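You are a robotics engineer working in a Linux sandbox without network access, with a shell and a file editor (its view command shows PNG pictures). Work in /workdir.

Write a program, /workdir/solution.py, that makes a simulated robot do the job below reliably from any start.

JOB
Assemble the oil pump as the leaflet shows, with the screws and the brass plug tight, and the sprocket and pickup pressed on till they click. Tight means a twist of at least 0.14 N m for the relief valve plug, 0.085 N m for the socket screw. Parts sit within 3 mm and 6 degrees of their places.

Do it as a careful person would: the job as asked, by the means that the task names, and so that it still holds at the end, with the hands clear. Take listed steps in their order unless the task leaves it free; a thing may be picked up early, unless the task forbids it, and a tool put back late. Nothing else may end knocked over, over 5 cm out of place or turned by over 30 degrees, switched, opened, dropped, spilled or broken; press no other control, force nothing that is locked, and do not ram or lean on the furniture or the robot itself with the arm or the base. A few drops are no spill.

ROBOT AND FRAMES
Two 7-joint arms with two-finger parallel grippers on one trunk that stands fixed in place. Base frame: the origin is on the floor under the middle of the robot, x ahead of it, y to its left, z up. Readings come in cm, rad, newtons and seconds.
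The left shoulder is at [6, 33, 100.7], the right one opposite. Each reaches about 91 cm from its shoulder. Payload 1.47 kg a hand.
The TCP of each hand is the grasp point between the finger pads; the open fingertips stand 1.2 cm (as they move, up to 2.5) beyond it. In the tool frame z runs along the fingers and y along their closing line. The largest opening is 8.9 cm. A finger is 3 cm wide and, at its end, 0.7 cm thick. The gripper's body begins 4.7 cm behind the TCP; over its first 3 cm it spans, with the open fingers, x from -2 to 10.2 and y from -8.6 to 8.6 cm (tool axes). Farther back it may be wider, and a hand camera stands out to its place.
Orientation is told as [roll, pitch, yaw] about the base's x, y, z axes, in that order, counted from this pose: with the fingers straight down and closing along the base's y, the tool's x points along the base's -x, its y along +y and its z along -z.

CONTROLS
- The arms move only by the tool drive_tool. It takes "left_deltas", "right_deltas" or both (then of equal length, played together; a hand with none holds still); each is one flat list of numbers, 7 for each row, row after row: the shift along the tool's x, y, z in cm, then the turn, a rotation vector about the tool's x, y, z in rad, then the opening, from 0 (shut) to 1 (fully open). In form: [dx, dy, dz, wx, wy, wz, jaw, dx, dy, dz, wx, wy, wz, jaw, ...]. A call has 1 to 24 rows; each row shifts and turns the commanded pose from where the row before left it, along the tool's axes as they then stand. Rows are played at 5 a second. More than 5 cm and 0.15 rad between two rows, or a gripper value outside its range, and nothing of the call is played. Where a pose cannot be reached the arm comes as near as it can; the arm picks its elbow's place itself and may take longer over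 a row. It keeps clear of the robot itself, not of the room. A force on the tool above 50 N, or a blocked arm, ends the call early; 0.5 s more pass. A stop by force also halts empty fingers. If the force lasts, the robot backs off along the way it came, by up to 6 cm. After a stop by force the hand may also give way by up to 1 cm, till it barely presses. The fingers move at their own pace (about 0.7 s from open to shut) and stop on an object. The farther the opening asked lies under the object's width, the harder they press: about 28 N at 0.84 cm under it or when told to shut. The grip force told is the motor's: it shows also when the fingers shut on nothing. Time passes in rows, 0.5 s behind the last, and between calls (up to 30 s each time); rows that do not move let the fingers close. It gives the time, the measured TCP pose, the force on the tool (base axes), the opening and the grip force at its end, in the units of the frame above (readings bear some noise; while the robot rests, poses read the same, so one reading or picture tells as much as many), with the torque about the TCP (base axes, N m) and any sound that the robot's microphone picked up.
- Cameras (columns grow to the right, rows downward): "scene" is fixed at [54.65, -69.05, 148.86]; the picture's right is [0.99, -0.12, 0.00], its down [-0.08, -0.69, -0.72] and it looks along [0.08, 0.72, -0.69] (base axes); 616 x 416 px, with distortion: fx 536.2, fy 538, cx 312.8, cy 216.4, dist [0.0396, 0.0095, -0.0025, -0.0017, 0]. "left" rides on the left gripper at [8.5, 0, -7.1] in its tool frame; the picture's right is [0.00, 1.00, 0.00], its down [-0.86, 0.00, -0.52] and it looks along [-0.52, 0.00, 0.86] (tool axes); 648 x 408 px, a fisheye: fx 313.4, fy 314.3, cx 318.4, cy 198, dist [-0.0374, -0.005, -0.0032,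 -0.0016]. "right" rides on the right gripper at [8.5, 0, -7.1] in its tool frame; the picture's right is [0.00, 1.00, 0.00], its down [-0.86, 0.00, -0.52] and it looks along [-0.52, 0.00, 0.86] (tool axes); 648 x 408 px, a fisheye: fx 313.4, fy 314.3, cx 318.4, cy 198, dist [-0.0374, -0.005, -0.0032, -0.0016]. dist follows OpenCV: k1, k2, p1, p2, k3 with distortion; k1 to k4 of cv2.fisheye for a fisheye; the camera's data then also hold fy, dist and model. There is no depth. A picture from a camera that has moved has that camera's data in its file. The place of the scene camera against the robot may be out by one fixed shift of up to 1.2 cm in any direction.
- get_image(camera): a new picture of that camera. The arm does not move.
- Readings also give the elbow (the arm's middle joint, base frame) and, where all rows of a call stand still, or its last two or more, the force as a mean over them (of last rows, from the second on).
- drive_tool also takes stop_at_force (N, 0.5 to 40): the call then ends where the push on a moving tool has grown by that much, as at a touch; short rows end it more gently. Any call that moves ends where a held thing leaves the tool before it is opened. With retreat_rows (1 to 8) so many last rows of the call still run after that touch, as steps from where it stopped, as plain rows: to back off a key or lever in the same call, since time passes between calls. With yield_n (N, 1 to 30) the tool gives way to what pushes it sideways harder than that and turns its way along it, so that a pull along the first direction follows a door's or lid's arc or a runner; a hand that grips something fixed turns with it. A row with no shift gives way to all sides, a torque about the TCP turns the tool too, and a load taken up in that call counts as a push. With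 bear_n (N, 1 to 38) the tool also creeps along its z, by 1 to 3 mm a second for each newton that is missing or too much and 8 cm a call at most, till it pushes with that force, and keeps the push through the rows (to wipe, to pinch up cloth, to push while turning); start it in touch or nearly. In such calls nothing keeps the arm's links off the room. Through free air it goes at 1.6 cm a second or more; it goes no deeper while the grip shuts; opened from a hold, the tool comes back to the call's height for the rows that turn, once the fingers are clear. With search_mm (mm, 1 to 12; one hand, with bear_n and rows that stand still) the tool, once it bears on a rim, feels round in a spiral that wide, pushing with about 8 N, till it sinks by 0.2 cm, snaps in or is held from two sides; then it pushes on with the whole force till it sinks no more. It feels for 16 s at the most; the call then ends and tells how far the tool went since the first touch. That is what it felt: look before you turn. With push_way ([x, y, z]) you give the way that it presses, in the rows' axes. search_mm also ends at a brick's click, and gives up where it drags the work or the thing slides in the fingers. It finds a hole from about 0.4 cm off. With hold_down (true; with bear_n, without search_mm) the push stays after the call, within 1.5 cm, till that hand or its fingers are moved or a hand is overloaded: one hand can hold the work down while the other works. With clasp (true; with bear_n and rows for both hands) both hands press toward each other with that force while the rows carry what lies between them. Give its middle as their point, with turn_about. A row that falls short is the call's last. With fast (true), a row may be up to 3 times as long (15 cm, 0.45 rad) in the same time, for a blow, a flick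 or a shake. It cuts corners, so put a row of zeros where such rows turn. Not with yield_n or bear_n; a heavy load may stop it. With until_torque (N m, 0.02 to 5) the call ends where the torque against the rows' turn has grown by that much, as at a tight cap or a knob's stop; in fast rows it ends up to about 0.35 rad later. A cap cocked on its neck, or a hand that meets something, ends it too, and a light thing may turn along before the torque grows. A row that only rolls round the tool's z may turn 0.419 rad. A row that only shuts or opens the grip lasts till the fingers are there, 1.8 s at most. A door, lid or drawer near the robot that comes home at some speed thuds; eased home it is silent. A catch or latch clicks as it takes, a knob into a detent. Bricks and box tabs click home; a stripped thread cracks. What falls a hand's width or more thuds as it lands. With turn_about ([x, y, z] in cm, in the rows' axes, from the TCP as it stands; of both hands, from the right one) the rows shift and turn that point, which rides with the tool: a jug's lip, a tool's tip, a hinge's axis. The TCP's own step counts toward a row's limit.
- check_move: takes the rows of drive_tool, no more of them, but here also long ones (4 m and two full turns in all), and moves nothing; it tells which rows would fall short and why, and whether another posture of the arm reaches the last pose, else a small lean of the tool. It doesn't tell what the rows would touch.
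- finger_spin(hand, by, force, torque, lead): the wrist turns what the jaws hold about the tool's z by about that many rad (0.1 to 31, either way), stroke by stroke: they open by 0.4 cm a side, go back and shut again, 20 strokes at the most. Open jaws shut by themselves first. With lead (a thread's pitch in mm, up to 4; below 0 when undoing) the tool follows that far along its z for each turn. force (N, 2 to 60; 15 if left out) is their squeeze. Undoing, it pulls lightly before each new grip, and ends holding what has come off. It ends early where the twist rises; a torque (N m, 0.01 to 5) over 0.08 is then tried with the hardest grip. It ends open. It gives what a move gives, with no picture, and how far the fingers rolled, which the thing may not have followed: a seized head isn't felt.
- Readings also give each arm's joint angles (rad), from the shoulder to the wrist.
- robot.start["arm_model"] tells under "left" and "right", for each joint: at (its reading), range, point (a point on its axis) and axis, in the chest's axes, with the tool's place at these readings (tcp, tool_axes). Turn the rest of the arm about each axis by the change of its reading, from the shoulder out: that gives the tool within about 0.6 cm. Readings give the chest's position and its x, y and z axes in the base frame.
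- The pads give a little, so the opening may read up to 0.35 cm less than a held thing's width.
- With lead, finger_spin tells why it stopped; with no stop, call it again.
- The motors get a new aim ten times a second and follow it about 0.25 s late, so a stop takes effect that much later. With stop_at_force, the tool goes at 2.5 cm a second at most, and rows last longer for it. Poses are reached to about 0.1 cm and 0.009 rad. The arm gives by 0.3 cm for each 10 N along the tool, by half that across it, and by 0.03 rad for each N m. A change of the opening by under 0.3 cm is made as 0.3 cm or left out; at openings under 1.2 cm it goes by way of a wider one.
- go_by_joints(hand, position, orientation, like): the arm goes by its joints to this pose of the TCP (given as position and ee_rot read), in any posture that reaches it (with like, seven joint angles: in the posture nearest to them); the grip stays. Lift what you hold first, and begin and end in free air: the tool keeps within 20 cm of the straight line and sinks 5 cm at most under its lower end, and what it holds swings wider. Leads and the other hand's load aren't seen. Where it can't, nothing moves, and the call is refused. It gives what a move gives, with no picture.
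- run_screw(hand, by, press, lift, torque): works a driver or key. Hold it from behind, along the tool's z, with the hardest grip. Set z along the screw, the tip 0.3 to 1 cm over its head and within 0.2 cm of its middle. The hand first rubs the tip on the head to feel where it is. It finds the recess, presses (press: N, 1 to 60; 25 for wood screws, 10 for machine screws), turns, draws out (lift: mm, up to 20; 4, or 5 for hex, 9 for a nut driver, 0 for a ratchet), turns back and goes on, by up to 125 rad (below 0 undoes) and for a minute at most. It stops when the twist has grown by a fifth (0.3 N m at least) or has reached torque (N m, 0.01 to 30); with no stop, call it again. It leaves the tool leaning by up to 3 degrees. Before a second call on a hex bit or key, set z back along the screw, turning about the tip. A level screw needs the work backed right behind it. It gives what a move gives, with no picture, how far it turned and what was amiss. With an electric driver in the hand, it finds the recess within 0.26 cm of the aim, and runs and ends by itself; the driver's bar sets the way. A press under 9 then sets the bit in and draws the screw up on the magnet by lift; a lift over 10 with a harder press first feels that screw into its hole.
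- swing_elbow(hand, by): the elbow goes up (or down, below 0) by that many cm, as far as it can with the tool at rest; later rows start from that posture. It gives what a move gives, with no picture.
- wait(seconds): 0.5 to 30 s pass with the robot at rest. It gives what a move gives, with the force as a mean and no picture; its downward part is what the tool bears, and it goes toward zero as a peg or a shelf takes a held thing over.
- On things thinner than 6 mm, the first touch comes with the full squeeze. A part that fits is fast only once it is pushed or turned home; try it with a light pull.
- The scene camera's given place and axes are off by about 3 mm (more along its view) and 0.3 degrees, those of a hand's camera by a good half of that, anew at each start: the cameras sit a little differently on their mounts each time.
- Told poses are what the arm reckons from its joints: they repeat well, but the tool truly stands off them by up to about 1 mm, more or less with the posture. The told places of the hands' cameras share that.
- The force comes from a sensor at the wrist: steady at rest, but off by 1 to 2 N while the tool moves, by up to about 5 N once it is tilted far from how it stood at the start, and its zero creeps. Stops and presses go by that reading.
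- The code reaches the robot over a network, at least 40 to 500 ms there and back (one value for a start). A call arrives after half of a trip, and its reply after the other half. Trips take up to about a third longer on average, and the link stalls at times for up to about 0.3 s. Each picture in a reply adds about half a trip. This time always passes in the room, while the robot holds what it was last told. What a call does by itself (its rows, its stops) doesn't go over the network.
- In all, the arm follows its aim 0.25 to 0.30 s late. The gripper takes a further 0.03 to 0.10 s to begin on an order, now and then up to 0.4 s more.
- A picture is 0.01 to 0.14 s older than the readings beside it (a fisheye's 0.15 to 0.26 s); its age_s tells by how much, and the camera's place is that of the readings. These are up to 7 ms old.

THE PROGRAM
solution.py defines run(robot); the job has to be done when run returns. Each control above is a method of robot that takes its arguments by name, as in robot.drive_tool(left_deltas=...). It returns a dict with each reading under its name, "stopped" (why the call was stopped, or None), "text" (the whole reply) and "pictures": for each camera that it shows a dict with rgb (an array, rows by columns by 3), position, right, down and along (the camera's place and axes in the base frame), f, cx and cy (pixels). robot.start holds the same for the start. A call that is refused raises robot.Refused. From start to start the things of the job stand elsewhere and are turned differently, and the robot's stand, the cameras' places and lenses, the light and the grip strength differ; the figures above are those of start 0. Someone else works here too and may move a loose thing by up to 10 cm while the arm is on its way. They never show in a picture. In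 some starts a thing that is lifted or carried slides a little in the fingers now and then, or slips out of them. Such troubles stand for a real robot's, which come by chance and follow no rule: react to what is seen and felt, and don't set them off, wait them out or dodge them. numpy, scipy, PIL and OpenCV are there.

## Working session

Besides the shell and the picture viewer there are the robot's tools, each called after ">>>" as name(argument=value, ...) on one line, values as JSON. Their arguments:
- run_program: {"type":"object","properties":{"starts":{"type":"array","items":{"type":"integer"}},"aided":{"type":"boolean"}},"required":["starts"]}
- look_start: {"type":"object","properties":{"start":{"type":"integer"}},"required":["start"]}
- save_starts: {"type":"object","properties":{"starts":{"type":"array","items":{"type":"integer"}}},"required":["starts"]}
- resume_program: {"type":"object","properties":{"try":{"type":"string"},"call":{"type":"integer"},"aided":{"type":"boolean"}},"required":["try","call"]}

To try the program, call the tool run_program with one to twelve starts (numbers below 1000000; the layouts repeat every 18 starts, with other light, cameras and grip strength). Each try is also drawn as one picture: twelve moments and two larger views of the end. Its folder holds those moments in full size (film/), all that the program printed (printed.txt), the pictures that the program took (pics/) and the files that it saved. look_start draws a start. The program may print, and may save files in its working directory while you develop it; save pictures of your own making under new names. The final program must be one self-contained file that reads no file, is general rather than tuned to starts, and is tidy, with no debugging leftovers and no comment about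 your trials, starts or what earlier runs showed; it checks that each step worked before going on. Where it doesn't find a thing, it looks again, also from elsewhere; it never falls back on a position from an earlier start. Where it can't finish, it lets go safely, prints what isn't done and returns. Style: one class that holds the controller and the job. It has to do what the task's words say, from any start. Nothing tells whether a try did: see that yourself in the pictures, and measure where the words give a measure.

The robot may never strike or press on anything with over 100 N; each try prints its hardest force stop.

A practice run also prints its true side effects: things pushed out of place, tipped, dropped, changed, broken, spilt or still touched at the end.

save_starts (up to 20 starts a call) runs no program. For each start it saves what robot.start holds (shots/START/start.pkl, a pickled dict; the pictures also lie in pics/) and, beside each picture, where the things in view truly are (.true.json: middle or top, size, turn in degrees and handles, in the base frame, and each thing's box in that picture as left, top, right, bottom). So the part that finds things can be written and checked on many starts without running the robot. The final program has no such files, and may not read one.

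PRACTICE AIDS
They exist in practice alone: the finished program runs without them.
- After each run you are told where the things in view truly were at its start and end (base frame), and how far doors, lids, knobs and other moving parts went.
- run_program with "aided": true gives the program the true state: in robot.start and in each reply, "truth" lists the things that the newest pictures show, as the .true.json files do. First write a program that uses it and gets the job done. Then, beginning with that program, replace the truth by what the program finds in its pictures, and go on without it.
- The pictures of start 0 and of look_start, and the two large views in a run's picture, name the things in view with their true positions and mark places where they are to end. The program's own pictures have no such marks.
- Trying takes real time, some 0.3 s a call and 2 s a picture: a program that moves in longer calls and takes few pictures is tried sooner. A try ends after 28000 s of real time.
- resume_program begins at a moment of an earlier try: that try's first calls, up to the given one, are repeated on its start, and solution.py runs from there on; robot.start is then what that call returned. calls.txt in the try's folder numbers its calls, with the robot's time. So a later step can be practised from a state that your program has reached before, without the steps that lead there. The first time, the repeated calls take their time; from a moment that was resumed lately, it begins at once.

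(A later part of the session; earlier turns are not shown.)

```bash
cd /workdir/dev && cat p2_vision.py
```

```text
# Seeing. A view is a fisheye picture with its camera's place and the pose of the hand that carries it.

def project(view, points):
    x, y, z = np.moveaxis((points - view.origin) @ view.axes, -1, 0)
    r = np.hypot(x, y) + 1e-9
    t = np.arctan2(r, z)
    scale = t * np.polyval([*view.dist[::-1], 1.0], t * t) / r
    return np.stack([x * scale, y * scale], -1) * view.focal + view.centre


def remounted(view, error):
    """The view with its camera shifted and turned in its own axes."""
    return SimpleNamespace(**{**vars(view), "origin": view.origin + view.axes @ error[:3],
                              "axes": view.axes @ Rotation.from_rotvec(error[3:]).as_matrix()})


def in_sight(view, points):
    """Which points are in the picture and not behind the hand's own fingers."""
    uv = project(view, points)
    height, width = view.image.shape[:2]
    clear = ((uv > 4) & (uv < [width - 5, height - 30])).all(-1) & (np.linalg.norm(uv - view.centre, axis=-1) < 305)
    eye = (view.origin - view.tcp) @ view.tool
    rays = (points - view.origin) @ view.tool + 1e-9
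    gap, tip = view.width / 2, fingertip(view.width)
    for low, high in (([-1.55, gap, tip - 4.2], [1.55, gap + 0.75, tip]),
                      ([-1.3, gap + 0.5, -4.7], [1.3, gap + 1.6, tip - 1.3]),
                      ([-1.9, gap + 0.4, -4.7], [1.9, gap + 4.2, tip - 3.6])):
        for mirror in ([1, 1, 1], [1, -1, 1]):
            a, b = (np.multiply(low, mirror) - eye) / rays, (np.multiply(high, mirror) - eye) / rays
            enter, leave = np.minimum(a, b).max(-1), np.maximum(a, b).min(-1)
            clear &= ~((enter < leave) & (enter < 0.99))
    return clear


def sample(view, uv):
    uv = uv.astype(np.float32)
    return cv2.remap(view.image, uv[..., 0], uv[..., 1], cv2.INTER_LINEAR, borderMode=cv2.BORDER_REPLICATE)


def placed(edges, pose, parent=None):
    """An outline moved to a pose; a fifth and sixth number of the pose tilt it about x and y."""
    turn, shift = spin(pose[3]), pose[:3]
    if len(pose) > 4:
        turn = Rotation.from_rotvec([pose[4], pose[5], 0]).as_matrix() @ turn
    if parent is not None:
        turn, shift = parent[1] @ turn, parent[0] + parent[1] @ shift
    return np.c_[edges[:, :3] @ turn.T + shift, edges[:, 3:6] @ turn.T, edges[:, 6:9] @ turn.T, edges[:, 9]]


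def trace(view, edges, reach):
    """Looks across each edge point for the real edge: its pixel, the way across, and its contrast."""
    uv = project(view, edges[:, :3])
    along = unit(project(view, edges[:, :3] + 0.01 * edges[:, 3:6]) - uv)
    across = along[:, ::-1] * [1, -1]
    across *= np.where(((project(view, edges[:, :3] + 0.01 * edges[:, 6:9]) - uv) * across).sum(1) < 0, -1, 1)[:, None]
    steps = np.arange(-reach - 1, reach + 1.01, 0.5)
    line = uv[:, None] + steps[:, None] * across[:, None]
    colours = sum(sample(view, line + k * along[:, None]) for k in (-0.7, 0, 0.7)) / 3
    change, steps = colours[:, 2:] - colours[:, :-2], steps[1:-1]
    contrast = np.where(edges[:, 9:] == 0, np.linalg.norm(change, axis=2) / 3 ** 0.5, change.mean(2) * edges[:, 9:])
    before, here, after = contrast[:, :-2], contrast[:, 1:-1], contrast[:, 2:]
    peaks = np.where((here >= before) & (here > after), np.maximum(here, 0), 0)
    rows = np.arange(len(edges))
    best = rows, (np.sqrt(peaks) * np.exp(-0.5 * (steps[1:-1] / reach) ** 2)).argmax(1)
    bend = np.minimum(before[best] - 2 * here[best] + after[best], -1e-6)
    offset = steps[1:-1][best[1]] + np.clip(0.25 * (before[best] - after[best]) / bend, -0.25, 0.25)
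    return uv + offset[:, None] * across, across, peaks[best]


def align(scenes, start, slack, reaches=(4, 2.5, 1.5)):
    """Fits numbers so that the outlines of scenes(numbers), a list of (view, outline), lie on the
    pictures' edges. Each number stays within about its slack of start, or is fixed if that is 0.
    Gives the numbers and the share of the edge points in sight that met an edge."""
    start, slack = np.asarray(start, float), np.asarray(slack, float)
    free, steps = slack > 0, np.zeros(np.count_nonzero(slack))

    def numbers(steps):
        values = start.copy()
        values[free] += steps * slack[free]
        return values

    def misses(steps):
        return np.concatenate([((project(view, edges[keep, :3]) - uv) * across).sum(1)
                               for (view, edges), (keep, uv, across) in zip(scenes(numbers(steps)), found)]
                              + [0.3 * steps])

    for reach in reaches:
        found, expected = [], 0
        for view, edges in scenes(numbers(steps)):
            uv, across, contrast = trace(view, edges, reach)
            visible = in_sight(view, edges[:, :3])
            keep = visible & (contrast > 3.0)
            found.append((keep, uv[keep], across[keep]))
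            expected += max(visible.sum(), 0.4 * len(edges))
        steps = least_squares(misses, steps, loss="cauchy", f_scale=reach / 4, xtol=1e-4, ftol=1e-4, max_nfev=25).x
    return numbers(steps), np.count_nonzero(abs(misses(steps)[:-len(steps)]) < 0.6) / expected


def fit(view, edges, pose, slack, reaches=(4, 2.5, 1.5), parent=None):
    return align(lambda p: [(view, placed(edges, p, parent))], pose, slack, reaches)


def edge_field(view, corner, cells, z, cell):
    """The picture's edges on a level plane, as complex numbers of twice their angle."""
    gx, gy = np.meshgrid(np.arange(cells[0]), np.arange(cells[1]), indexing="ij")
    points = np.stack([corner[0] + gx * cell, corner[1] + gy * cell, np.full(gx.shape, z)], -1)
    image = cv2.GaussianBlur(sample(view, project(view, points)), (0, 0), 0.6)
    dx, dy = np.gradient(image, axis=(0, 1))
    slope = dx + 1j * dy
    field = (slope ** 2).mean(2) / ((abs(slope) ** 2).mean(2) + 4.0 ** 2)
    return (field * in_sight(view, points)).astype(np.complex64)


def search(view, edges, z, centre, span, yaws, cell=0.15, count=4):
    """The best poses of an outline that stands on the height z within span of centre, with their scores."""
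    pad = int(np.hypot(edges[:, 0], edges[:, 1]).max() / cell) + 2
    nx, ny = (2 * np.broadcast_to(span, 2) / cell + 1).astype(int)
    corner = np.subtract(centre[:2], span)
    fields = {h: edge_field(view, corner - pad * cell, (nx + 2 * pad, ny + 2 * pad), z + h, cell)
              for h in set(edges[:, 2])}
    best, best_yaw = np.full((nx, ny), -1, np.float32), np.zeros((nx, ny))
    for yaw in yaws:
        turned = placed(edges, np.array([0, 0, 0, yaw]))
        total = np.zeros((nx, ny), np.complex64)
        for (i, j), h, way in zip(np.rint(turned[:, :2] / cell).astype(int) + pad, edges[:, 2],
                                  ((turned[:, 6] - 1j * turned[:, 7]) ** 2).astype(np.complex64)):
            total += fields[h][i:i + nx, j:j + ny] * way
        score = total.real / len(edges)
        best_yaw[score > best] = yaw
        best = np.maximum(best, score)
    poses, apart = [], int(1.0 / cell)
    for _ in range(count):
        i, j = np.unravel_index(best.argmax(), best.shape)
        poses.append((np.array([corner[0] + i * cell, corner[1] + j * cell, z, best_yaw[i, j]]), float(best[i, j])))
        best[max(i - apart, 0):i + apart, max(j - apart, 0):j + apart] = -1
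    return poses


def all_yaws(name, edges):
    period = SYMMETRY.get(name, 2 * PI)
    return np.linspace(0, period, int(period * np.hypot(edges[:, 0], edges[:, 1]).mean() / 0.2) + 2, endpoint=False)
```

```bash
cd /workdir/dev && cat p3_job.py
```

```text
# Room to move. A block is (pose, half length, half width, rounding, height): a box with round corners.

def block(pose, xy, half=(0, 0), radius=0.0, height=0.0):
    return np.append(at(pose, xy), pose[3]), half[0], half[1], radius, height


def gaps(points, blocks):
    """How far each point is from the nearest block."""
    nearest = np.full(points.shape[:-1], 99.0)
    for pose, half_x, half_y, radius, height in blocks:
        local = (points - pose[:3]) @ spin(pose[3])
        beside = np.linalg.norm(np.maximum(abs(local[..., :2]) - [half_x, half_y], 0), axis=-1) - radius
        nearest = np.minimum(nearest, np.maximum(beside, local[..., 2] - height))
    return nearest


def hand_boxes(width):
    """The fingers, their links and the gripper's body, as corner pairs in the tool's frame."""
    gap, tip = width / 2, fingertip(width)
    boxes = [([-2.0, -4.2 - gap, -7.7], [10.2, 4.2 + gap, -4.7])]
    for low, high in (([-1.5, gap, tip - 4.2], [1.5, gap + 0.7, tip]),
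                      ([-1.3, gap + 0.5, -4.7], [1.3, gap + 1.5, tip - 1.25]),
                      ([-1.9, gap + 0.4, -4.7], [1.9, gap + 4.2, tip - 3.8])):
        boxes += [(low, high), (np.multiply(low, [1, -1, 1]), np.multiply(high, [1, -1, 1]))]
    return boxes


def hand_points(width):
    return np.vstack([np.stack(np.meshgrid(*[np.linspace(a, b, int(abs(b - a) / 0.8) + 2) for a, b in zip(*corners)]),
                               -1).reshape(-1, 3) for corners in hand_boxes(width)])


def shoulder(hand):
    return np.array([6.0, 33.0 * SIDE[hand], 100.7])


def stretch(hand, tcp, tool):
    """The distance from shoulder to wrist that a pose of the tool takes."""
    arm = tcp - 24.7 * tool[:, 2] - shoulder(hand)
    along = arm @ tool[:, 2]
    return np.hypot(np.linalg.norm(arm - along[..., None] * tool[:, 2], axis=-1) - 7.6, along)


def outward(hand, point):
    """The yaw in the middle of the wrist's range, at which the camera is on the side away from the shoulder."""
    dx, dy = point[:2] - shoulder(hand)[:2]
    return np.arctan2(dy, dx) + SIDE[hand] * PI


def in_range(hand, point, yaw, period=2 * PI):
    """The yaw nearest to the middle of the wrist's range that differs from yaw by whole periods."""
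    return outward(hand, point) + wrap(yaw - outward(hand, point), period)


def stance(hand, tcp, tool):
    """The yaw and lean that give these axes of the tool."""
    lean = tool[:2, 2] / np.sinc(np.arccos(np.clip(-tool[2, 2], -1, 1)) / PI)
    forward = -(attitude(0, -lean) @ attitude(0) @ tool)[:, 0]
    return in_range(hand, tcp, np.arctan2(forward[1], forward[0])), lean


class PumpAssembly:
    def __init__(self, robot):
        self.robot = robot
        self.state = robot.start
        self.opening = {hand: FULL_OPEN for hand in SIDE}
        self.mount = {hand: np.zeros(6) for hand in SIDE}
        self.bench = {hand: BENCH_GUESS for hand in SIDE}
        self.where = {}
        self.fitted = []

    # ---------------------------------------------------------------- moving

    def call(self, control, **arguments):
        self.state = getattr(self.robot, control)(**arguments)
        return self.state

    def pose(self, hand):
        turn = Rotation.from_euler("xyz", self.state[hand + "_ee_rot"]).as_matrix()
        return np.array(self.state[hand + "_position"], float), turn @ attitude(0)

    def point(self, hand, local):
        tcp, tool = self.pose(hand)
        return tcp + tool @ local

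    def width(self, hand):
        return self.state[hand + "_grip_width"]

    def drive(self, hand, rows, **options):
        """Plays rows of shift and turn at the present opening; tells whether they all ran."""
        rows = np.c_[rows, np.full(len(rows), self.opening[hand] / FULL_OPEN)]
        for first in range(0, len(rows), 24):
            if self.call("drive_tool", **{hand + "_deltas": rows[first:first + 24].ravel().tolist()}, **options)["stopped"]:
                return False
        return True

    def shift(self, hand, way, step=3.0, **options):
        count = int(np.linalg.norm(way) / step) + 1
        return self.drive(hand, np.tile(np.r_[self.pose(hand)[1].T @ way / count, 0, 0, 0], (count, 1)), **options)

    def follow(self, hand, waypoints, step=4.0, **options):
        """Moves the TCP in straight lines through waypoints of (place, yaw, lean)."""
        tcp, tool = self.pose(hand)
        rows, angles = [], np.hstack(stance(hand, tcp, tool))
        for goal, yaw, lean in waypoints:
            turn = np.r_[yaw, lean] - angles
            count = int(max(np.linalg.norm(goal - tcp) / step, np.linalg.norm(turn) / 0.13)) + 1
            for _ in range(count):
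                angles = angles + turn / count
                following = attitude(angles[0], angles[1:])
                rows.append(np.r_[tool.T @ (goal - tcp) / count, Rotation.from_matrix(tool.T @ following).as_rotvec()])
                tool = following
            tcp = goal
        return self.drive(hand, np.array(rows), **options)

    def travel(self, hand, goal, yaw, lean=(0, 0), local=(0, 0, 0), load=None, ignore=()):
        """Brings a point of the tool to goal: up, across clear of everything, and down."""
        start, (yaw0, lean0) = self.pose(hand)[0], stance(hand, *self.pose(hand))
        end, lean = goal - attitude(yaw, lean) @ local, np.array(lean, float)
        body = hand_points(max(self.width(hand), self.opening[hand]))
        body = body if load is None else np.vstack([body, load])
        shares = np.linspace(0, 1, int(np.linalg.norm(end - start) + 8 * abs(yaw - yaw0)) + 2)
        swept = np.vstack([(start + s * (end - start)) * [1, 1, 0]
                           + body @ attitude(yaw0 + s * (yaw - yaw0), lean0 + s * (lean - lean0)).T for s in shares])
        level = self.bench[hand] + 0.5 - swept[:, 2].min()
        for obstacle in self.blocks(ignore):
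            near = gaps(swept * [1, 1, 0], [obstacle]) < 1.0
            if near.any():
                level = max(level, obstacle[0][2] + obstacle[4] + 0.7 - swept[near, 2].min())
        route = [(np.append(start[:2], level), yaw0, lean0)] if level > start[2] + 0.05 else []
        route.append((np.append(end[:2], max(level, end[2])), yaw, lean))
        if level > end[2] + 0.05:
            route.append((end, yaw, lean))
        if not self.follow(hand, route):
            raise RuntimeError(f"the {hand} arm was stopped on its way: {self.state['stopped']}")

    def settle(self, hand, goal, local, tolerance=0.045):
        """Takes out what the arm's dead band leaves between a point of the tool and its goal."""
        for _ in range(6):
            miss = goal - self.point(hand, local)
            if np.linalg.norm(miss[:2]) < tolerance and abs(miss[2]) < 0.1:
                break
            self.shift(hand, miss * (0.7 if np.linalg.norm(miss) < 0.2 else 1.0))

    def set_opening(self, hand, opening):
        self.opening[hand] = opening
        self.drive(hand, np.zeros((1, 6)))
        self.call("wait", seconds=0.5)

    def rest(self, hand):
        self.travel(hand, np.array([48.0, 30.0 * SIDE[hand], 96.0]), SIDE[hand] * PI)

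    def wake(self, hand):
        """Unwinds the arm into the posture from which the whole bench is in easy reach."""
        self.call("go_by_joints", hand=hand, position=[45.0, 28.0 * SIDE[hand], 100.0], orientation=[0.0, 0.0, PI],
                  like=REST_JOINTS)

    def blocks(self, ignore=()):
        """Everything that stands on the bench now."""
        shapes = {"housing": [((0, 0), (4.7, 2.9), 0.5, DECK), (TOWER_AXIS, (0, 0), 1.3, TOWER_TOP)],
                  "cover": [((0, 0), (4.7, 2.9), 0.5, LID), (DRIVE_AXIS, (0, 0), 1.1, 2.7), (PICKUP_AXIS, (0, 0), 1.0, 1.6)],
                  "idler gear": [((0, 0), (0, 0), 1.92, 2.2)],
                  "sprocket": [((0, 0), (0, 0), 1.85, 0.4), ((0, 0), (0, 0), 1.15, 1.6)],
                  "pin rack": [((0, 0), (4.8, 6.8), 0, RACK_TOP)], "screw rack": [((0, 0), (4.8, 7.3), 0, RACK_TOP)],
                  "key block": [((0, 0), (2.5, 2.5), 0, BLOCK_TOP)]}
        if "key" not in ignore:
            shapes["key block"].append(((0, 0), (0, 3.2), 1.0, 10.9))
        for rack, layout in (("pin rack", PIN_RACK), ("screw rack", SCREW_RACK)):
            for name, spots in layout.items():
                for spot in spots[self.fitted.count(name):] if name not in ignore else []:
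                    shapes[rack] += [(spot, (0, 0), radius, RACK_FLOOR + top) for radius, top in PROFILES[name]]
        for name in set(self.fitted):
            shapes["housing"] += FITTED_BLOCKS.get(name, [])
        return [block(pose, *shape) for name, pose in self.where.items()
                if name not in ignore and name not in self.fitted for shape in shapes[name]]

    # ---------------------------------------------------------------- looking

    def look(self, hand):
        self.call("wait", seconds=0.5)
        picture = self.robot.get_image(camera=hand)["pictures"][hand]
        image = cv2.GaussianBlur(picture["rgb"].astype(np.float32), (0, 0), 0.6)
        image *= 110 / np.median(image[60:300, 120:520].mean(2))
        tcp, tool = self.pose(hand)
        view = SimpleNamespace(
            image=image, origin=np.array(picture["position"], float), tcp=tcp, tool=tool, width=self.width(hand),
            axes=np.stack([picture["right"], picture["down"], picture["along"]], 1), dist=np.array(picture["dist"]),
            focal=np.array([picture["f"], picture["fy"]]), centre=np.array([picture["cx"], picture["cy"]]))
        return remounted(view, self.mount[hand])

    def survey(self):
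        """Looks down on the bench strip by strip and keeps the best match for each thing."""
        matches = []
        for hand, strips in (("left", [19.0]), ("right", [-23.0, -2.0])):
            for y in strips:
                self.follow(hand, [(np.array([64.0, y, 93.3]), SIDE[hand] * PI, np.array([0.61, 0]))])
                view = self.look(hand)
                for name, edges in OUTLINES.items():
                    edges = np.vstack([edges, CONTENTS[name]]) if name in CONTENTS else edges
                    for pose, score in search(view, edges, self.bench[hand], [71, y], (20, 16), all_yaws(name, edges)):
                        pose, share = fit(view, edges, pose, [1, 1, 0, 0.2])
                        matches.append((score * (1 + share), name, pose))
            if hand == "left":
                self.rest(hand)
        for name in OUTLINES:
            for score, _, pose in sorted((m for m in matches if m[1] == name), key=lambda m: -m[0]):
                if gaps(pose[:3], self.blocks()) > 1.0:
                    print(name, round(score, 2), pose)
                    self.where[name] = pose
                    break

    def edges(self, name):
        """The outline that a thing shows now."""
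        if name == "housing" and "cover" in self.fitted:
            return cover(DECK)
        return OUTLINES[name]

    def spot(self, hand, name, view=None):
        """Measures a thing anew in a close view; tells whether it was seen."""
        view = view or self.look(hand)
        edges, known = self.edges(name), self.where[name]
        small = name in ("idler gear", "sprocket")
        near = all_yaws(name, edges) if small else known[3] + np.linspace(-0.12, 0.12, 9)
        for span, yaws, cell in ((1.0, near, 0.1), (11.0, all_yaws(name, edges), 0.15)):
            fits = [fit(view, edges, pose, [1, 1, 0 if small else 0.2, 0.2])
                    for pose, _ in search(view, edges, self.bench[hand], known, span, yaws, cell, 1 if span < 2 else 3)]
            pose, share = max(fits, key=lambda result: result[1])
            print("spot", name, span, pose, round(share, 2))
            if share > 0.55:
                self.where[name] = pose
                return True
        return False

    def calibrate(self, hand):
        """Finds how the hand's camera really sits, from three views of the housing."""
        self.set_opening(hand, FULL_OPEN)
        centre, views = at(self.where["housing"], (0.5, 0), 10.0), []
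        for turn, lean in ((-1.45, 0), (0, 0.55), (1.45, 0)):
            yaw = outward(hand, centre) + SIDE[hand] * turn
            self.travel(hand, centre, yaw, -lean * heading(yaw))
            views.append(self.look(hand))
            self.spot(hand, "housing", views[-1])
        values, share = align(lambda x: [(remounted(v, x[4:]), placed(OUTLINES["housing"], x[:4])) for v in views],
                              np.r_[self.where["housing"], np.zeros(6)], [1, 1, 1, 0.3] + [0.3] * 3 + [0.005] * 3,
                              (8, 5, 3, 2, 1.5))
        print("calib", hand, values, share)
        self.where["housing"], self.bench[hand], self.mount[hand] = values[:4], values[2], values[4:]

    # ---------------------------------------------------------------- loose parts

    def plan_grip(self, hand, name, goal, yaws, opening, upright=False):
        """The yaw, lean and tool point with which to reach goal: in reach, upright if it can be, with most room."""
        others = self.blocks(ignore=[name])
        if name == "cover":
            others.append(block(self.where[name], PICKUP_AXIS, radius=1.0, height=1.6))
        body, plans = hand_points(opening), []
        for tilt in [0] if upright else np.radians([0, 15, 25, 32, 38]):
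            local = np.array([-0.8 * (tilt > 0), 0, fingertip(opening - 1.2)])
            for yaw in yaws:
                yaw = in_range(hand, goal, yaw)
                lean, aside = -tilt * heading(yaw), abs(yaw - outward(hand, goal))
                tool = attitude(yaw, lean)
                place = goal + UP * 0.7 * np.sin(tilt)
                tcp = place - tool @ local
                if aside < (0.7 if tilt else 2.6) and max(stretch(hand, tcp + [[0, 0, 0], [0, 0, 7]], tool)) < MAX_STRETCH:
                    room = gaps(tcp + body @ tool.T, others).min()
                    plans.append((min(room, 0.7) - 0.5 * tilt - 0.05 * abs(aside - (0 if tilt else 1.7)),
                                  SimpleNamespace(yaw=yaw, lean=lean, local=local, place=place, room=room)))
        return max(plans, key=lambda plan: plan[0])[1] if plans else None

    def take_loose(self, hand, name):
        """Grips a part that lies on the bench; gives the plan of the grip."""
        axis, height, width = LOOSE_GRIPS[name]
        self.opening[hand] = 6.5
        for looked in (False, True):
            pose = self.where[name]
            yaws = pose[3] + (np.arange(10) * TOOTH_PITCH if name == "idler gear" else np.arange(24) * PI / 12)
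            plan = self.plan_grip(hand, name, at(pose, axis, height), yaws, width + 1.2)
            if not looked:
                self.travel(hand, plan.place + UP * 3.5, plan.yaw, plan.lean, plan.local)
                self.spot(hand, name)
        print("plan", name, np.degrees(plan.yaw).round(), np.degrees(plan.lean).round(), plan.room.round(1))
        self.opening[hand] = width + 1.2
        self.travel(hand, plan.place + UP * 2.5, plan.yaw, plan.lean, plan.local, ignore=[name])
        self.settle(hand, plan.place + UP * 2.5, plan.local)
        self.shift(hand, -2.5 * UP, 0.5, stop_at_force=8)
        self.set_opening(hand, 0)
        print("took", name, self.width(hand), self.state[hand + "_contact_force"])
        return plan

    def footprint(self, name, pose):
        """Points at bench height that outline a loose thing."""
        edges = {"cover": box(5.2, 3.4, 0), "housing": np.vstack([box(5.2, 3.4, 0), ring(TOWER_AXIS, 1.3, 0, 12)])}
        return placed(edges.get(name, ring((0, 0), 1.9, 0, 16)), pose)[:, :3]

    def carry(self, hand, name, keep_out):
        """Puts a loose part down on the nearest free spot that the hand reaches upright."""
        plan = self.take_loose(hand, name)
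        pose, (tcp, tool), others = self.where[name], self.pose(hand), self.blocks([name])
        axis, _, width = LOOSE_GRIPS[name]
        front = min(self.where[rack][0] for rack in ("pin rack", "screw rack")) - 4.0
        spots = np.stack(np.meshgrid(np.arange(front, 80, 0.5), np.arange(-22, 30, 0.5), [pose[2]]), -1).reshape(-1, 3)
        ways = spots[stretch(hand, spots + at(pose, axis, 10.0) - pose[:3], attitude(0)) < MAX_STRETCH - 1.0] - pose[:3]
        room = gaps(ways[:, None] + self.footprint(name, pose), others + keep_out).min(1)
        ways = ways[np.argsort(np.linalg.norm(ways, axis=1) - 10 * np.minimum(room, 2.2))[:600]]
        body = tcp + hand_points(width + 1.2) @ tool.T
        way = next((way for way in ways if gaps(body + way, others).min() > 0.6), np.zeros(3))
        self.travel(hand, tcp + way + 0.4 * UP, plan.yaw, plan.lean, load=(self.footprint(name, pose) - tcp) @ tool,
                    ignore=[name])
        self.shift(hand, -0.6 * UP, 0.1, stop_at_force=4)
        self.set_opening(hand, width + 1.2)
        self.shift(hand, 3.5 * UP)
        self.where[name] = pose + np.append(way, 0)
        self.spot(hand, name)

    def bring_housing(self):
        """Slides the housing by its tower to between the racks, where both hands reach it upright."""
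        start = self.where["housing"]
        middle = (self.where["pin rack"] + self.where["screw rack"]) / 2
        goal = np.array([middle[0] - 1.5, middle[1] + 1.35, start[2], start[3] + wrap(-PI / 2 - start[3])])
        lane = [block(start + s * (goal - start), (1.35, 0), (6.0, 2.9), 0.6, DECK) for s in np.linspace(0, 1, 12)]
        for name, hand in (("idler gear", "left"), ("cover", "left"), ("sprocket", "right")):
            if gaps(self.footprint(name, self.where[name]), lane).min() < 1.0:
                self.rest("left" if hand == "right" else "right")
                self.carry(hand, name, lane)
                if hand == "left":
                    self.rest(hand)
        hand, local = "right", np.array([-0.6, 0, fingertip(2.6)])
        turn = goal[3] - start[3]
        yaw = outward(hand, at(start, TOWER_AXIS))
        yaw += 0.6 * wrap(start[3] - PI / 2 - yaw, PI)
        lean = -0.35 * heading(yaw)
        self.opening[hand] = 6.5
        self.travel(hand, at(start, TOWER_AXIS, TOWER_TOP + 2.5), yaw, lean, local)
        self.spot(hand, "housing")
        self.set_opening(hand, 3.8)
        grip = at(self.where["housing"], TOWER_AXIS, DECK + 0.65)
        self.settle(hand, grip + 2.5 * UP, local, 0.1)
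        self.shift(hand, -2.5 * UP, 0.5, stop_at_force=8)
        self.set_opening(hand, 0)
        print("tower", self.width(hand), self.state[hand + "_contact_force"])
        end = np.append(at(goal, TOWER_AXIS)[:2], self.point(hand, local)[2])
        lean = -0.35 * heading(yaw + turn)
        self.follow(hand, [(end - attitude(yaw + turn, lean) @ local, yaw + turn, lean)], step=0.7, stop_at_force=30)
        print("dragged", goal, self.state["stopped"], self.state[hand + "_contact_force"], self.state[hand + "_wrist_torque"])
        self.set_opening(hand, 4.5)
        self.shift(hand, 4 * UP)
        self.where["housing"] = goal
        self.opening[hand] = FULL_OPEN
        for looked in (False, True):
            pose = self.where["housing"]
            yaw = in_range(hand, pose, pose[3], PI)
            self.travel(hand, at(pose, (0, 0), 7.0), yaw, local=local)
            if not looked:
                self.spot(hand, "housing")
        local = np.array([0, 0, fingertip(6.8)])
        self.shift(hand, at(pose, (0, 0), 1.2) - self.point(hand, local), 0.5, stop_at_force=8)
        self.set_opening(hand, 0)
        self.show(hand, "body")
        self.shift(hand, 0.4 * UP)
        self.show(hand, "lifted")
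        self.follow(hand, [(at(goal, (0, 0), 1.6 + local[2]), yaw + wrap(goal[3] - pose[3]), np.zeros(2))], step=1.0)
        self.shift(hand, -0.6 * UP, 0.1, stop_at_force=6)
        self.set_opening(hand, FULL_OPEN)
        self.shift(hand, 6 * UP)
        self.where["housing"] = goal
        self.spot(hand, "housing")

    # ---------------------------------------------------------------- parts from the racks

    def take_racked(self, hand, name, yaw, across, depth, width):
        """Grips the next such part in its rack, depth below its top; gives its foot's place in the tool."""
        rack, layout = ("pin rack", PIN_RACK) if name in PIN_RACK else ("screw rack", SCREW_RACK)
        spot, length = layout[name][self.fitted.count(name)], PROFILES[name][-1][1]
        local = np.array([across, 0, fingertip(width) + length - depth])
        self.opening[hand] = 5.0
        self.travel(hand, at(self.where[rack], spot, RACK_FLOOR + depth + 2.0), yaw, local=local)
        self.tag = "pre" + name
        self.spot(hand, rack)
        foot = at(self.where[rack], spot, RACK_FLOOR)
        self.set_opening(hand, width + 0.9)
        self.shift(hand, foot + 0.5 * UP - self.point(hand, local), 0.6)
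        self.settle(hand, foot, local, 0.08)
        tcp, tool = self.pose(hand)
        local = (foot - tcp) @ tool * [1, 0, 1]
        self.set_opening(hand, 0)
        self.show(hand, "gripped " + name + str(local))
        self.shift(hand, 0.5 * UP, 0.25)
        self.shift(hand, 2.0 * UP, 0.6)
        self.snap(hand, "held" + name)
        return local

    def insert(self, hand, name, local, yaw, hole, mouth, depth):
        """Lowers the held part's foot into a hole of the housing; gives how deep it went."""
        radius, length = PROFILES[name][0] if name in PROFILES else (1.92, 2.2)
        load = ring((0, 0), radius, 0, 8)[:, :3] + local
        self.travel(hand, at(self.where["housing"], hole, max(mouth, DECK) + 1.0), yaw, local=local, load=load, ignore=[name])
        self.tag = "over" + name
        self.spot(hand, "housing")
        goal = at(self.where["housing"], hole, mouth)
        self.shift(hand, goal + 0.3 * UP - self.point(hand, local), 0.6, stop_at_force=8)
        self.settle(hand, goal + 0.3 * UP, local, 0.08)
        print("   miss", self.point(hand, local) - goal)
        self.shift(hand, -(depth + 0.3) * UP, 0.15, stop_at_force=7)
        print("   at", self.point(hand, local) - goal)
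        self.show(hand, "inserted " + name)
        if goal[2] - self.point(hand, local)[2] < depth - 0.15:
            self.drive(hand, np.zeros((3, 6)), bear_n=10, search_mm=3)
            print("   searched", self.point(hand, local) - goal)
        return goal[2] - self.point(hand, local)[2]

    def force(self, hand):
        return np.array(self.state.get(hand + "_mean force", self.state[hand + "_contact_force"]))

    def press(self, hand, local, limit, floor):
        """Pushes a point of the tool straight down, step by step, till the height floor, a click or the
        force limit. The arm's give is made up for, so that the push stays plumb. Tells whether it clicked."""
        tcp, tool = self.pose(hand)
        inward, start = unit((shoulder(hand) - tcp) * [1, 1, 0]), tcp + tool @ local
        asked, clicked = np.zeros(6), False
        for _ in range(30):
            force = self.force(hand)
            print("      press", self.point(hand, local) - [start[0], start[1], floor], force, self.state[hand + "_ee_rot"])
            if clicked or force[2] > limit - 0.5 or self.point(hand, local)[2] < floor:
                break
            down = np.clip(0.07 * (limit - force[2]), 0.08, 0.2 + 0.01 * force[2])
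            way = down * (0.36 * (force[2] > 1) * inward - UP) + 0.025 * force * [1, 1, 0] * (force[2] > 1)
            row = np.r_[way @ tool, Rotation.from_matrix(self.pose(hand)[1].T @ tool).as_rotvec()]
            self.drive(hand, np.vstack([row, np.zeros((2, 6))]), turn_about=list(local))
            asked += row
            clicked = "click" in self.state.get("heard", "")
        back = np.r_[(self.point(hand, local) - start) @ tool, 0, 0, 0] - asked
        self.drive(hand, np.tile(back / 4, (4, 1)), turn_about=list(local))
        return clicked

    def hand_frame(self, hand):
        tcp, tool = self.pose(hand)
        return tcp, tool @ attitude(0)

    def hold_housing(self):
        """Grips the housing's end from the side with the left hand, low enough for the right to work above."""
        pose = self.where["housing"]
        yaw, lean = in_range("left", pose, pose[3] + PI), 0.96 * heading(pose[3])
        local, grip = np.array([0, 0, fingertip(6.8)]), at(pose, (-3.3, 0), 1.9)
        self.opening["left"] = FULL_OPEN
        self.travel("left", grip + 4.5 * UP - 1.5 * np.append(heading(pose[3]), 0), yaw, lean, local)
        self.spot("left", "housing")
        self.shift("left", at(self.where["housing"], (-3.3, 0), 1.9) - self.point("left", local), 0.5, stop_at_force=8)
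        self.set_opening("left", 0)
        self.show("left", "holding")
```

```bash
cd /workdir/dev && for f in harness.py build.py dv.py mont.py e1.py e2.py e3.py e4.py e5.py e6.py t.py; do echo "#### $f"; cat $f; done; ls ../runs; ls ../runs/019*/ ../runs/019*/pics
```

```text
#### harness.py

import pickle, base64, time
np.set_printoptions(precision=3, suppress=True, linewidth=170)
class Dev(PumpAssembly):
    n = 0; tag = ''; verbose = False
    def call(self, control, **a):
        r = super().call(control, **a); self.n += 1
        extra = {k: v for k, v in r.items() if not (k.startswith(('left', 'right', 'chest')) or k in ('text', 'clock', 'pictures', 'truth', 'stopped', 'arm_model', 'stops so far'))}
        extra = {k: v for k, v in extra.items() if not k.startswith('stopped in')}
        if r['stopped'] or extra or control in ('finger_spin', 'run_screw'):
            print('   [%d %.0fs]' % (self.n, r['clock']), control, (r['stopped'] or '').replace('the force on the tool changed by as much as was asked; the commanded pose now lies on the row\'s line, as far along as the tool got', 'touch'), extra or '')
        return r
    def look(self, hand):
        v = super().look(hand); self.n += 1
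        d = dict(vars(v)); d['image'] = d['image'].astype(np.float16); d['hand'] = hand; d['where'] = {k: p.copy() for k, p in self.where.items()}
        pickle.dump(d, open('v%04d_%s.pkl' % (self.n, self.tag), 'wb'))
        return v
    def snap(self, hand, tag):
        self.tag = tag; v = self.look(hand); self.tag = ''; return v
    def mark(self, name):
        self.call('wait', seconds=0.5)
        d = {k: v for k, v in vars(self).items() if k not in ('robot', 'state')}
        pickle.dump(d, open('mark_%s.pkl' % name, 'wb')); print('== mark', name, 'call', self.n, 't', self.state['clock'])
    def restore(self):
        if STATE: vars(self).update(pickle.loads(base64.b64decode(STATE)))
    def show(self, hand, what=''):
        s = self.state; print('  ', what, 'z %.2f' % (s[hand + '_position'][2]), 'w', s[hand + '_grip_width'], 'F', s[hand + '_contact_force'], 'T', s[hand + '_wrist_torque'])
    def poke(self,h,hole,top,yaw,f=6,across=0):
        l=np.array([across,0,fingertip(0)])
        self.opening[h]=0
        self.travel(h,at(self.where['housing'],hole,top+1.0),yaw,local=l)
        self.drive(h,np.zeros((10,6)),bear_n=f); self.show(h,'poke')
        z=self.point(h,l)[2]-self.where['housing'][2]
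        print('   poke z',z, self.point(h,l)-at(self.where['housing'],hole)); self.shift(h,3*UP); return z
#### build.py
import sys,base64,pickle
D='/workdir/dev/'
src=''.join(open(D+f).read() for f in('p1_geom.py','p2_vision.py','p3_job.py'))
if len(sys.argv)>1:
    st=''
    if len(sys.argv)>2:
        b=open(f'/workdir/runs/{sys.argv[2]}/mark_{sys.argv[3]}.pkl','rb').read(); st=base64.b64encode(b).decode(); print('resume at call',pickle.loads(b)['n'])
    src+=open(D+'harness.py').read()+f'\nSTATE={st!r}\n'+open(D+sys.argv[1]).read()
compile(src,'s','exec'); open('/workdir/solution.py','w').write(src)
#### dv.py
import sys,json,glob,time; sys.path.insert(0,'/workdir/dev')
from mont import mont,load,save
exec(open('/workdir/dev/p1_geom.py').read()+open('/workdir/dev/p2_vision.py').read())
np.set_printoptions(precision=3,suppress=True,linewidth=160)
def mkview(P,h):
    r=P['read']; R=Rotation.from_euler('xyz',r[h+'_ee_rot']).as_matrix()@np.diag([-1.,1,-1])
    im=cv2.GaussianBlur(P['rgb'].astype(np.float32),(0,0),0.6); im*=110/np.median(im[60:300,120:520].mean(2))
    return SimpleNamespace(image=im,origin=np.array(P['position']),axes=np.stack([P['right'],P['down'],P['along']],1),focal=np.array([P['f'],P['fy']]),centre=np.array([P['cx'],P['cy']]),dist=np.array(P['dist']),tcp=np.array(r[h+'_position']),tool=R,width=r[h+'_grip_width'])
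def truth(s):
    T={}
    for c in ['scene','left','right']:
        for t in json.load(open(f'/workdir/shots/{s%18}/pics/000_{c}.true.json'))['things']: T[t['name']]=t
    o={}
    for a,b in(('housing','pump housing'),('cover','pump cover'),('idler gear','idler gear'),('sprocket','drive sprocket')):
        p=np.array([*T[b]['centre'][:2],74,np.radians(T[b]['yaw'])])
        if a=='housing': p[:2]-=1.35*heading(p[3])
        o[a]=p
    o['pin rack']=np.array([61.6,18.5,74,0]);o['screw rack']=np.array([61.5,-23.5,74,0]);o['key block']=np.array([75.55,-26.5,74,0])
    return o
def show(v,edges=(),sc=2,around=None,r=60,gam=1):
    im=(255*np.clip(v.image/255,0,1)**gam).astype(np.uint8); im=cv2.resize(im,None,fx=sc,fy=sc,interpolation=cv2.INTER_CUBIC)
    for e in edges:
        for (a,b),ok in zip((project(v,e[:,:3])+.5)*sc-.5,in_sight(v,e[:,:3])): cv2.circle(im,(int(round(a)),int(round(b))),1,(0,255,255) if ok else (255,0,0),-1)
    if around is not None:
        a,b=(project(v,np.asarray(around,float)[:3])*sc); im=cv2.getRectSubPix(im,(2*r*sc,2*r*sc),(float(a),float(b)))
    return im
import pickle
def lv(run,pat):
    f=sorted(glob.glob(f'/workdir/runs/{run}*/v*{pat}*.pkl'))
    out=[]
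    for g in f:
        d=pickle.load(open(g,'rb')); d['image']=d['image'].astype(np.float32); d['file']=g.split('/')[-1]; out.append(SimpleNamespace(**d))
    return out
def tipview(v,sc=4,r=70,gam=0.7,edges=(),z=2.8):
    im=show(v,edges,sc,v.tcp+v.tool@np.array([0,0,z]),r,gam); cv2.putText(im,v.file[:-4],(4,16),0,0.55,(255,255,0),1); return im
#### mont.py
import sys; sys.path.insert(0,'/workdir/dev')
from cam import *
def mont(ims,cols,f='/workdir/dev/v.png',sc=1):
    ims=list(ims)
    H=max(i.shape[0] for i in ims);W=max(i.shape[1] for i in ims)
    ims=[np.pad(i,((0,H-i.shape[0]),(0,W-i.shape[1]),(0,0))) for i in ims]
    while len(ims)%cols: ims.append(ims[0]*0)
    m=np.vstack([np.hstack(ims[i:i+cols]) for i in range(0,len(ims),cols)])
    save(f,cv2.resize(m,None,fx=sc,fy=sc,interpolation=cv2.INTER_CUBIC))
def crop(P,X,r,sc=4,gam=1):
    u,v=proj(P,X); im=cv2.getRectSubPix(P['rgb'],(2*r,2*r),(float(u),float(v)))
    im=cv2.resize(im,None,fx=sc,fy=sc,interpolation=cv2.INTER_CUBIC)
    return (255*(im/255.)**gam).astype(np.uint8)
#### e1.py
def run(robot):
    j=Dev(robot)
    j.restore()
    h='left'
    def Y(): return in_range(h,j.where['housing'],j.where['housing'][3])
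    def rel(name,w):
        j.set_opening(h,w); j.show(h,'released'); j.shift(h,3.5*UP); j.fitted.append(name); j.snap(h,'done'+name); j.show(h,'clear')
    def poke(hole,top,yaw,f=6,across=0):
        l=np.array([across,0,fingertip(0)])
        j.opening[h]=0
        j.travel(h,at(j.where['housing'],hole,top+1.5),yaw,local=l,ignore=['housing'])
        j.shift(h,-3*UP,0.1,stop_at_force=f)
        print('   poke z',j.point(h,l)[2]-j.where['housing'][2]); j.shift(h,3*UP)
    l=j.take_racked(h,'spindle',1.5*PI,-1.0,0.7,1.2)
    j.insert(h,'spindle',l,Y(),IDLER_AXIS,FLOOR,0.8); rel('spindle',1.55); j.mark('spindle')
    p=j.take_loose(h,'idler gear')
    tcp,tool=j.pose(h); l=(j.where['idler gear'][:3]-tcp)@tool*[1,0,1]; print(l)
    j.shift(h,2*UP); j.snap(h,'heldidler')
    j.insert(h,'idler gear',l,Y()+0.0,IDLER_AXIS,DECK,1.1); rel('idler gear',4.6); poke(IDLER_AXIS,DECK,Y()); j.mark('idler')
    l=j.take_racked(h,'drive gear',1.5*PI,0,2.0,1.2); j.shift(h,1*UP)
    j.insert(h,'drive gear',l,Y()+np.radians(18),DRIVE_AXIS,DECK,3.15); rel('drive gear',2.2); j.mark('drive')
    l=j.take_racked(h,'dowel',1.5*PI,-0.85,0.9,0.8)
    j.insert(h,'dowel',l,Y(),DOWEL_HOLES[0],DECK,0.8); rel('dowel',1.4)
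    l=j.take_racked(h,'dowel',1.5*PI,0.6,0.9,0.8)
    j.insert(h,'dowel',l,Y(),DOWEL_HOLES[1],DECK,0.8); rel('dowel',1.4); poke(DOWEL_HOLES[1],DECK+1.7,Y(),6,0.8); poke(DOWEL_HOLES[1],DECK+1.7,Y(),30,0.8); j.mark('dowels')
    l=j.take_racked(h,'plunger',1.5*PI,0,0.7,1.2)
    j.insert(h,'plunger',l,Y(),TOWER_AXIS,TOWER_TOP,1.0); rel('plunger',1.9); j.mark('plunger')
    l=j.take_racked(h,'spring',1.5*PI,0,0.9,1.2)
    j.insert(h,'spring',l,Y(),TOWER_AXIS,TOWER_TOP,1.2); rel('spring',1.9); j.mark('spring')
    j.shift(h,4*UP); j.snap(h,'end')
#### e2.py
def run(robot):
    j=Dev(robot)
    j.restore()
    h='left'
    def Y(): return in_range(h,j.where['housing'],j.where['housing'][3])
    for k,ac in enumerate((-0.85,0.6)):
        l=j.take_racked(h,'dowel',1.5*PI,ac,0.9,0.8)
        j.travel(h,at(j.where['housing'],DOWEL_HOLES[k],DECK+1),Y(),local=l,load=l[None],ignore=['dowel'])
        j.spot(h,'housing'); goal=at(j.where['housing'],DOWEL_HOLES[k],DECK)
        j.shift(h,goal+0.15*UP-j.point(h,l),0.6); j.call('wait',seconds=0.5); F0=np.array(j.state[h+'_mean force'])
        for i in range(16):
            F=np.array(j.state[h+'_mean force'])-F0
            print(i,j.point(h,l)-goal,F,j.state[h+'_wrist_torque'],j.state[h+'_ee_rot'])
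            if F[2]>(34 if k==0 else 9): break
            w=np.r_[F[:2]*0.02,-0.2]
            j.drive(h,np.array([np.r_[j.pose(h)[1].T@w,0,0,0],[0]*6,[0]*6]))
        j.shift(h,UP*F[2]*0.03); j.show(h); j.snap(h,'in')
        j.set_opening(h,1.4); j.shift(h,3.5*UP); j.fitted.append('dowel')
        for f in (4,15,25,35): j.poke(h,DOWEL_HOLES[k],5.6,Y(),f,(-1.1,0.5)[k])
#### e3.py
def run(robot):
    j=Dev(robot)
    j.restore()
    h='left'
    def Y(): return in_range(h,j.where['housing'],j.where['housing'][3])
    def rel(name,w):
        j.shift(h,0.2*UP); j.set_opening(h,w); j.show(h,'released'); j.shift(h,3.5*UP); j.fitted.append(name)
    l=j.take_racked(h,'dowel',1.5*PI,-0.85,0.9,0.8)
    j.insert(h,'dowel',l,Y(),DOWEL_HOLES[0],DECK,0.75); rel('dowel',1.4)
    l=j.take_racked(h,'dowel',1.5*PI,0.6,0.9,0.8)
    j.insert(h,'dowel',l,Y(),DOWEL_HOLES[1],DECK,0.75); rel('dowel',1.4); j.mark('dowels')
    l=j.take_racked(h,'plunger',1.5*PI,0,0.7,1.2)
    j.insert(h,'plunger',l,Y(),TOWER_AXIS,TOWER_TOP,0.95); rel('plunger',1.9); j.mark('plunger')
    l=j.take_racked(h,'spring',1.5*PI,0,0.9,1.2)
    j.insert(h,'spring',l,Y(),TOWER_AXIS,TOWER_TOP,1.1); rel('spring',1.9); j.mark('spring')
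    j.hold_housing(); j.mark('held')
    h='right'
    l=j.take_racked(h,'plug',np.radians(-120),0,1.1,2.4)
    j.insert(h,'plug',l,np.radians(-180),TOWER_AXIS,TOWER_TOP,0.1); j.snap(h,'plugin'); j.mark('plugin')
    r=j.call('finger_spin',hand=h,by=25,force=15,torque=0.06,lead=2.0); j.show(h); j.snap(h,'spun'); j.mark('snug')
    j.set_opening(h,0)
    for k in range(22):
        j.drive(h,np.array([[0,0,0,0,0,0.06],[0]*6,[0]*6])); print(k,j.state['right_ee_rot'][2],j.state['right_wrist_torque'][2],j.state['left_wrist_torque'][2],j.width(h),j.state['right_contact_force'])
        if abs(j.state['right_wrist_torque'][2])>1.5: break
#### e4.py
def run(robot):
    j=Dev(robot)
    j.restore()
    h='right'
    j.call('finger_spin',hand=h,by=3,force=15,torque=0.3,lead=2.0); j.show(h); j.opening[h]=3.6; j.snap(h,'tight')
    j.shift(h,4*UP); j.fitted.append('plug'); j.rest(h)
    h='left'
    j.set_opening(h,FULL_OPEN); j.shift(h,7*UP); j.mark('plug')
    j.carry(h,'cover',[]); j.mark('covernear')
    p=j.where['cover']; yaw=in_range(h,p,p[3]+PI); l=np.array([0,0,fingertip(2.2)])
    j.opening[h]=5; j.travel(h,at(p,DRIVE_AXIS,4.5),yaw,local=l); j.tag='precover'; j.spot(h,'cover'); p=j.where['cover']
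    j.set_opening(h,3.2); j.follow(h,[(at(p,DRIVE_AXIS,1.1+l[2]),in_range(h,p,p[3]+PI),np.zeros(2))],step=0.5,stop_at_force=8)
    tcp,U=j.hand_frame(h); held=np.r_[(p[:3]-tcp)@U,wrap(p[3]-stance(h,*j.pose(h))[0]),0,0]
    j.set_opening(h,0); j.show(h,'grip'); j.shift(h,3*UP,0.6); j.show(h,'lifted')
    v=j.snap(h,'heldcover'); print(held)
    held,share=fit(v,OUTLINES['cover'],held,[.3,.1,.2,.1,.02,.05],parent=j.hand_frame(h)); print(held,share)
    j.mark('heldcover')
    def aim(z,dx=0):
        H=j.where['housing']; R=spin(H[3])@(Rotation.from_rotvec([held[4],held[5],0]).as_matrix()@spin(held[3])).T
        tcp=at(H,(dx,0),z)-R@held[:3]
        return (tcp,)+stance(h,tcp,R@attitude(0))
    load=placed(box(5.2,3.4,0),held)[:,:3]@attitude(0)
    H=j.where['housing']
    j.travel(h,*aim(8.3,-9),load=load,ignore=['cover']); j.tag='overcover'; j.spot(h,'housing')
    held,share=fit(j.look(h),OUTLINES['cover'],held,[.3,.1,.2,.1,.02,.05],parent=j.hand_frame(h)); print(held,share)
    j.follow(h,[aim(8.3)]); j.follow(h,[aim(7.7)]); j.snap(h,'above')
    l=attitude(0)@(held[:3]+spin(held[3])@np.r_[DRIVE_AXIS,0])
    def rel(): return j.point(h,l)-at(j.where['housing'],DRIVE_AXIS,DECK)
    print(rel()); j.mark('abovecover')
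    for k in range(3):
        j.shift(h,-rel()[2]*UP,0.15,stop_at_force=4); print(rel()); j.show(h); j.snap(h,'down')
        if rel()[2]<0.15: break
        j.press(h,l,10,j.where['housing'][2]+DECK); print(rel())
    j.set_opening(h,3.2); j.shift(h,5*UP); j.snap(h,'donecover'); j.fitted.append('cover'); j.mark('cover')
#### e5.py
def run(robot):
    j=Dev(robot)
    j.restore()
    j.rest('left'); h='right'
    def Y(): return in_range(h,j.where['housing'],j.where['housing'][3]+PI/2*-1)
    for k,hole in enumerate(SCREW_HOLES):
        l=j.take_racked(h,'screw',-PI,-0.8*np.sign(hole[1]),0.55,1.0)
        j.insert(h,'screw',l,Y(),hole,DECK+LID,0.85); j.snap(h,'in')
        j.set_opening(h,1.5); j.shift(h,3.5*UP); j.fitted.append('screw'); j.snap(h,'donescrew')
    j.mark('screws')
    j.opening[h]=5
    K=j.where['key block']
    for yaw,z in ((-PI,13),(-PI/2,13),(-1.5*PI,13)):
        j.travel(h,at(K,(0,0),z),yaw,local=np.array([0,0,2.4])); j.tag='key'; j.spot(h,'key block')
    j.mark('overkey')
#### e6.py
def run(robot):
    j=Dev(robot)
    j.restore()
    h='right'; K=j.where['key block']; l=np.array([0,0,fingertip(1.6)])
    yaw=-PI/2
    j.travel(h,at(K,(0,0.2),12),yaw,local=l); j.set_opening(h,3)
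    j.shift(h,at(K,(0,0.2),8.6)-j.point(h,l),0.5,stop_at_force=8); j.snap(h,'open')
    tcp,T=j.pose(h); tip=(at(K,(0,-0.05),0.5)-tcp)@T; print(tip)
    j.set_opening(h,0); j.show(h,'grip'); j.snap(h,'grip'); j.shift(h,4.2*UP,0.5); j.show(h,'lift'); j.snap(h,'lift'); j.mark('key')
    j.travel(h,at(j.where['housing'],(0,6),8.5),-PI,local=tip,load=tip[None],ignore=['key']); j.tag='keyover'; j.spot(h,'housing')
    j.travel(h,at(j.where['housing'],SCREW_HOLES[0],DECK+LID+1.2+0.6),-PI,local=tip,load=tip[None],ignore=['key']); j.tag='keyover'; j.spot(h,'housing')
    j.settle(h,at(j.where['housing'],SCREW_HOLES[0],DECK+LID+1.2+0.6),tip,0.08); j.mark('overscrew')
    for k in range(3):
        r=j.call('run_screw',hand=h,by=60,press=10,lift=5,torque=0.14); print(r['text'][:300] if k==0 else '', r['right_ee_rot'],j.point(h,tip)-at(j.where['housing'],SCREW_HOLES[0],DECK+LID)); j.show(h); j.snap(h,'ran')
        if r['stopped']: break
    j.mark('ran')
#### t.py
from dv import *
vs=lv('019','')
def im(v):
    tip=v.tcp+v.tool@np.array([-0.255,-0.047,10.597]); e=[placed(ring((0,0),.25,0,6),np.r_[tip,0])]
    a=show(v,e,5,v.tcp+v.tool@np.array([0,0,8]),50,0.7); cv2.putText(a,v.file[:-4],(4,16),0,0.55,(255,255,0),1); return a
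mont([im(v) for v in vs],3)
002_start1
003_start0
004_start10
005_start15
005_start2
005_start6
006_start4
007_start4
008_start4
009_start4
010_start4
011_start4
012_start4
013_start4
014_start4
015_start4
016_start4
017_start4
018_start4
019_start4
../runs/019_start4/:
calls.txt
film
film.png
mark_key.pkl
mark_overscrew.pkl
mark_ran.pkl
pics
printed.txt
solution.py
v0522_open.pkl
v0526_grip.pkl
v0529_lift.pkl
v0533_keyover.pkl
v0536_keyover.pkl
v0540_ran.pkl

../runs/019_start4/pics:
578_right.json
578_right.png
582_right.json
582_right.png
585_right.json
585_right.png
590_right.json
590_right.png
593_right.json
593_right.png
598_right.json
598_right.png
```

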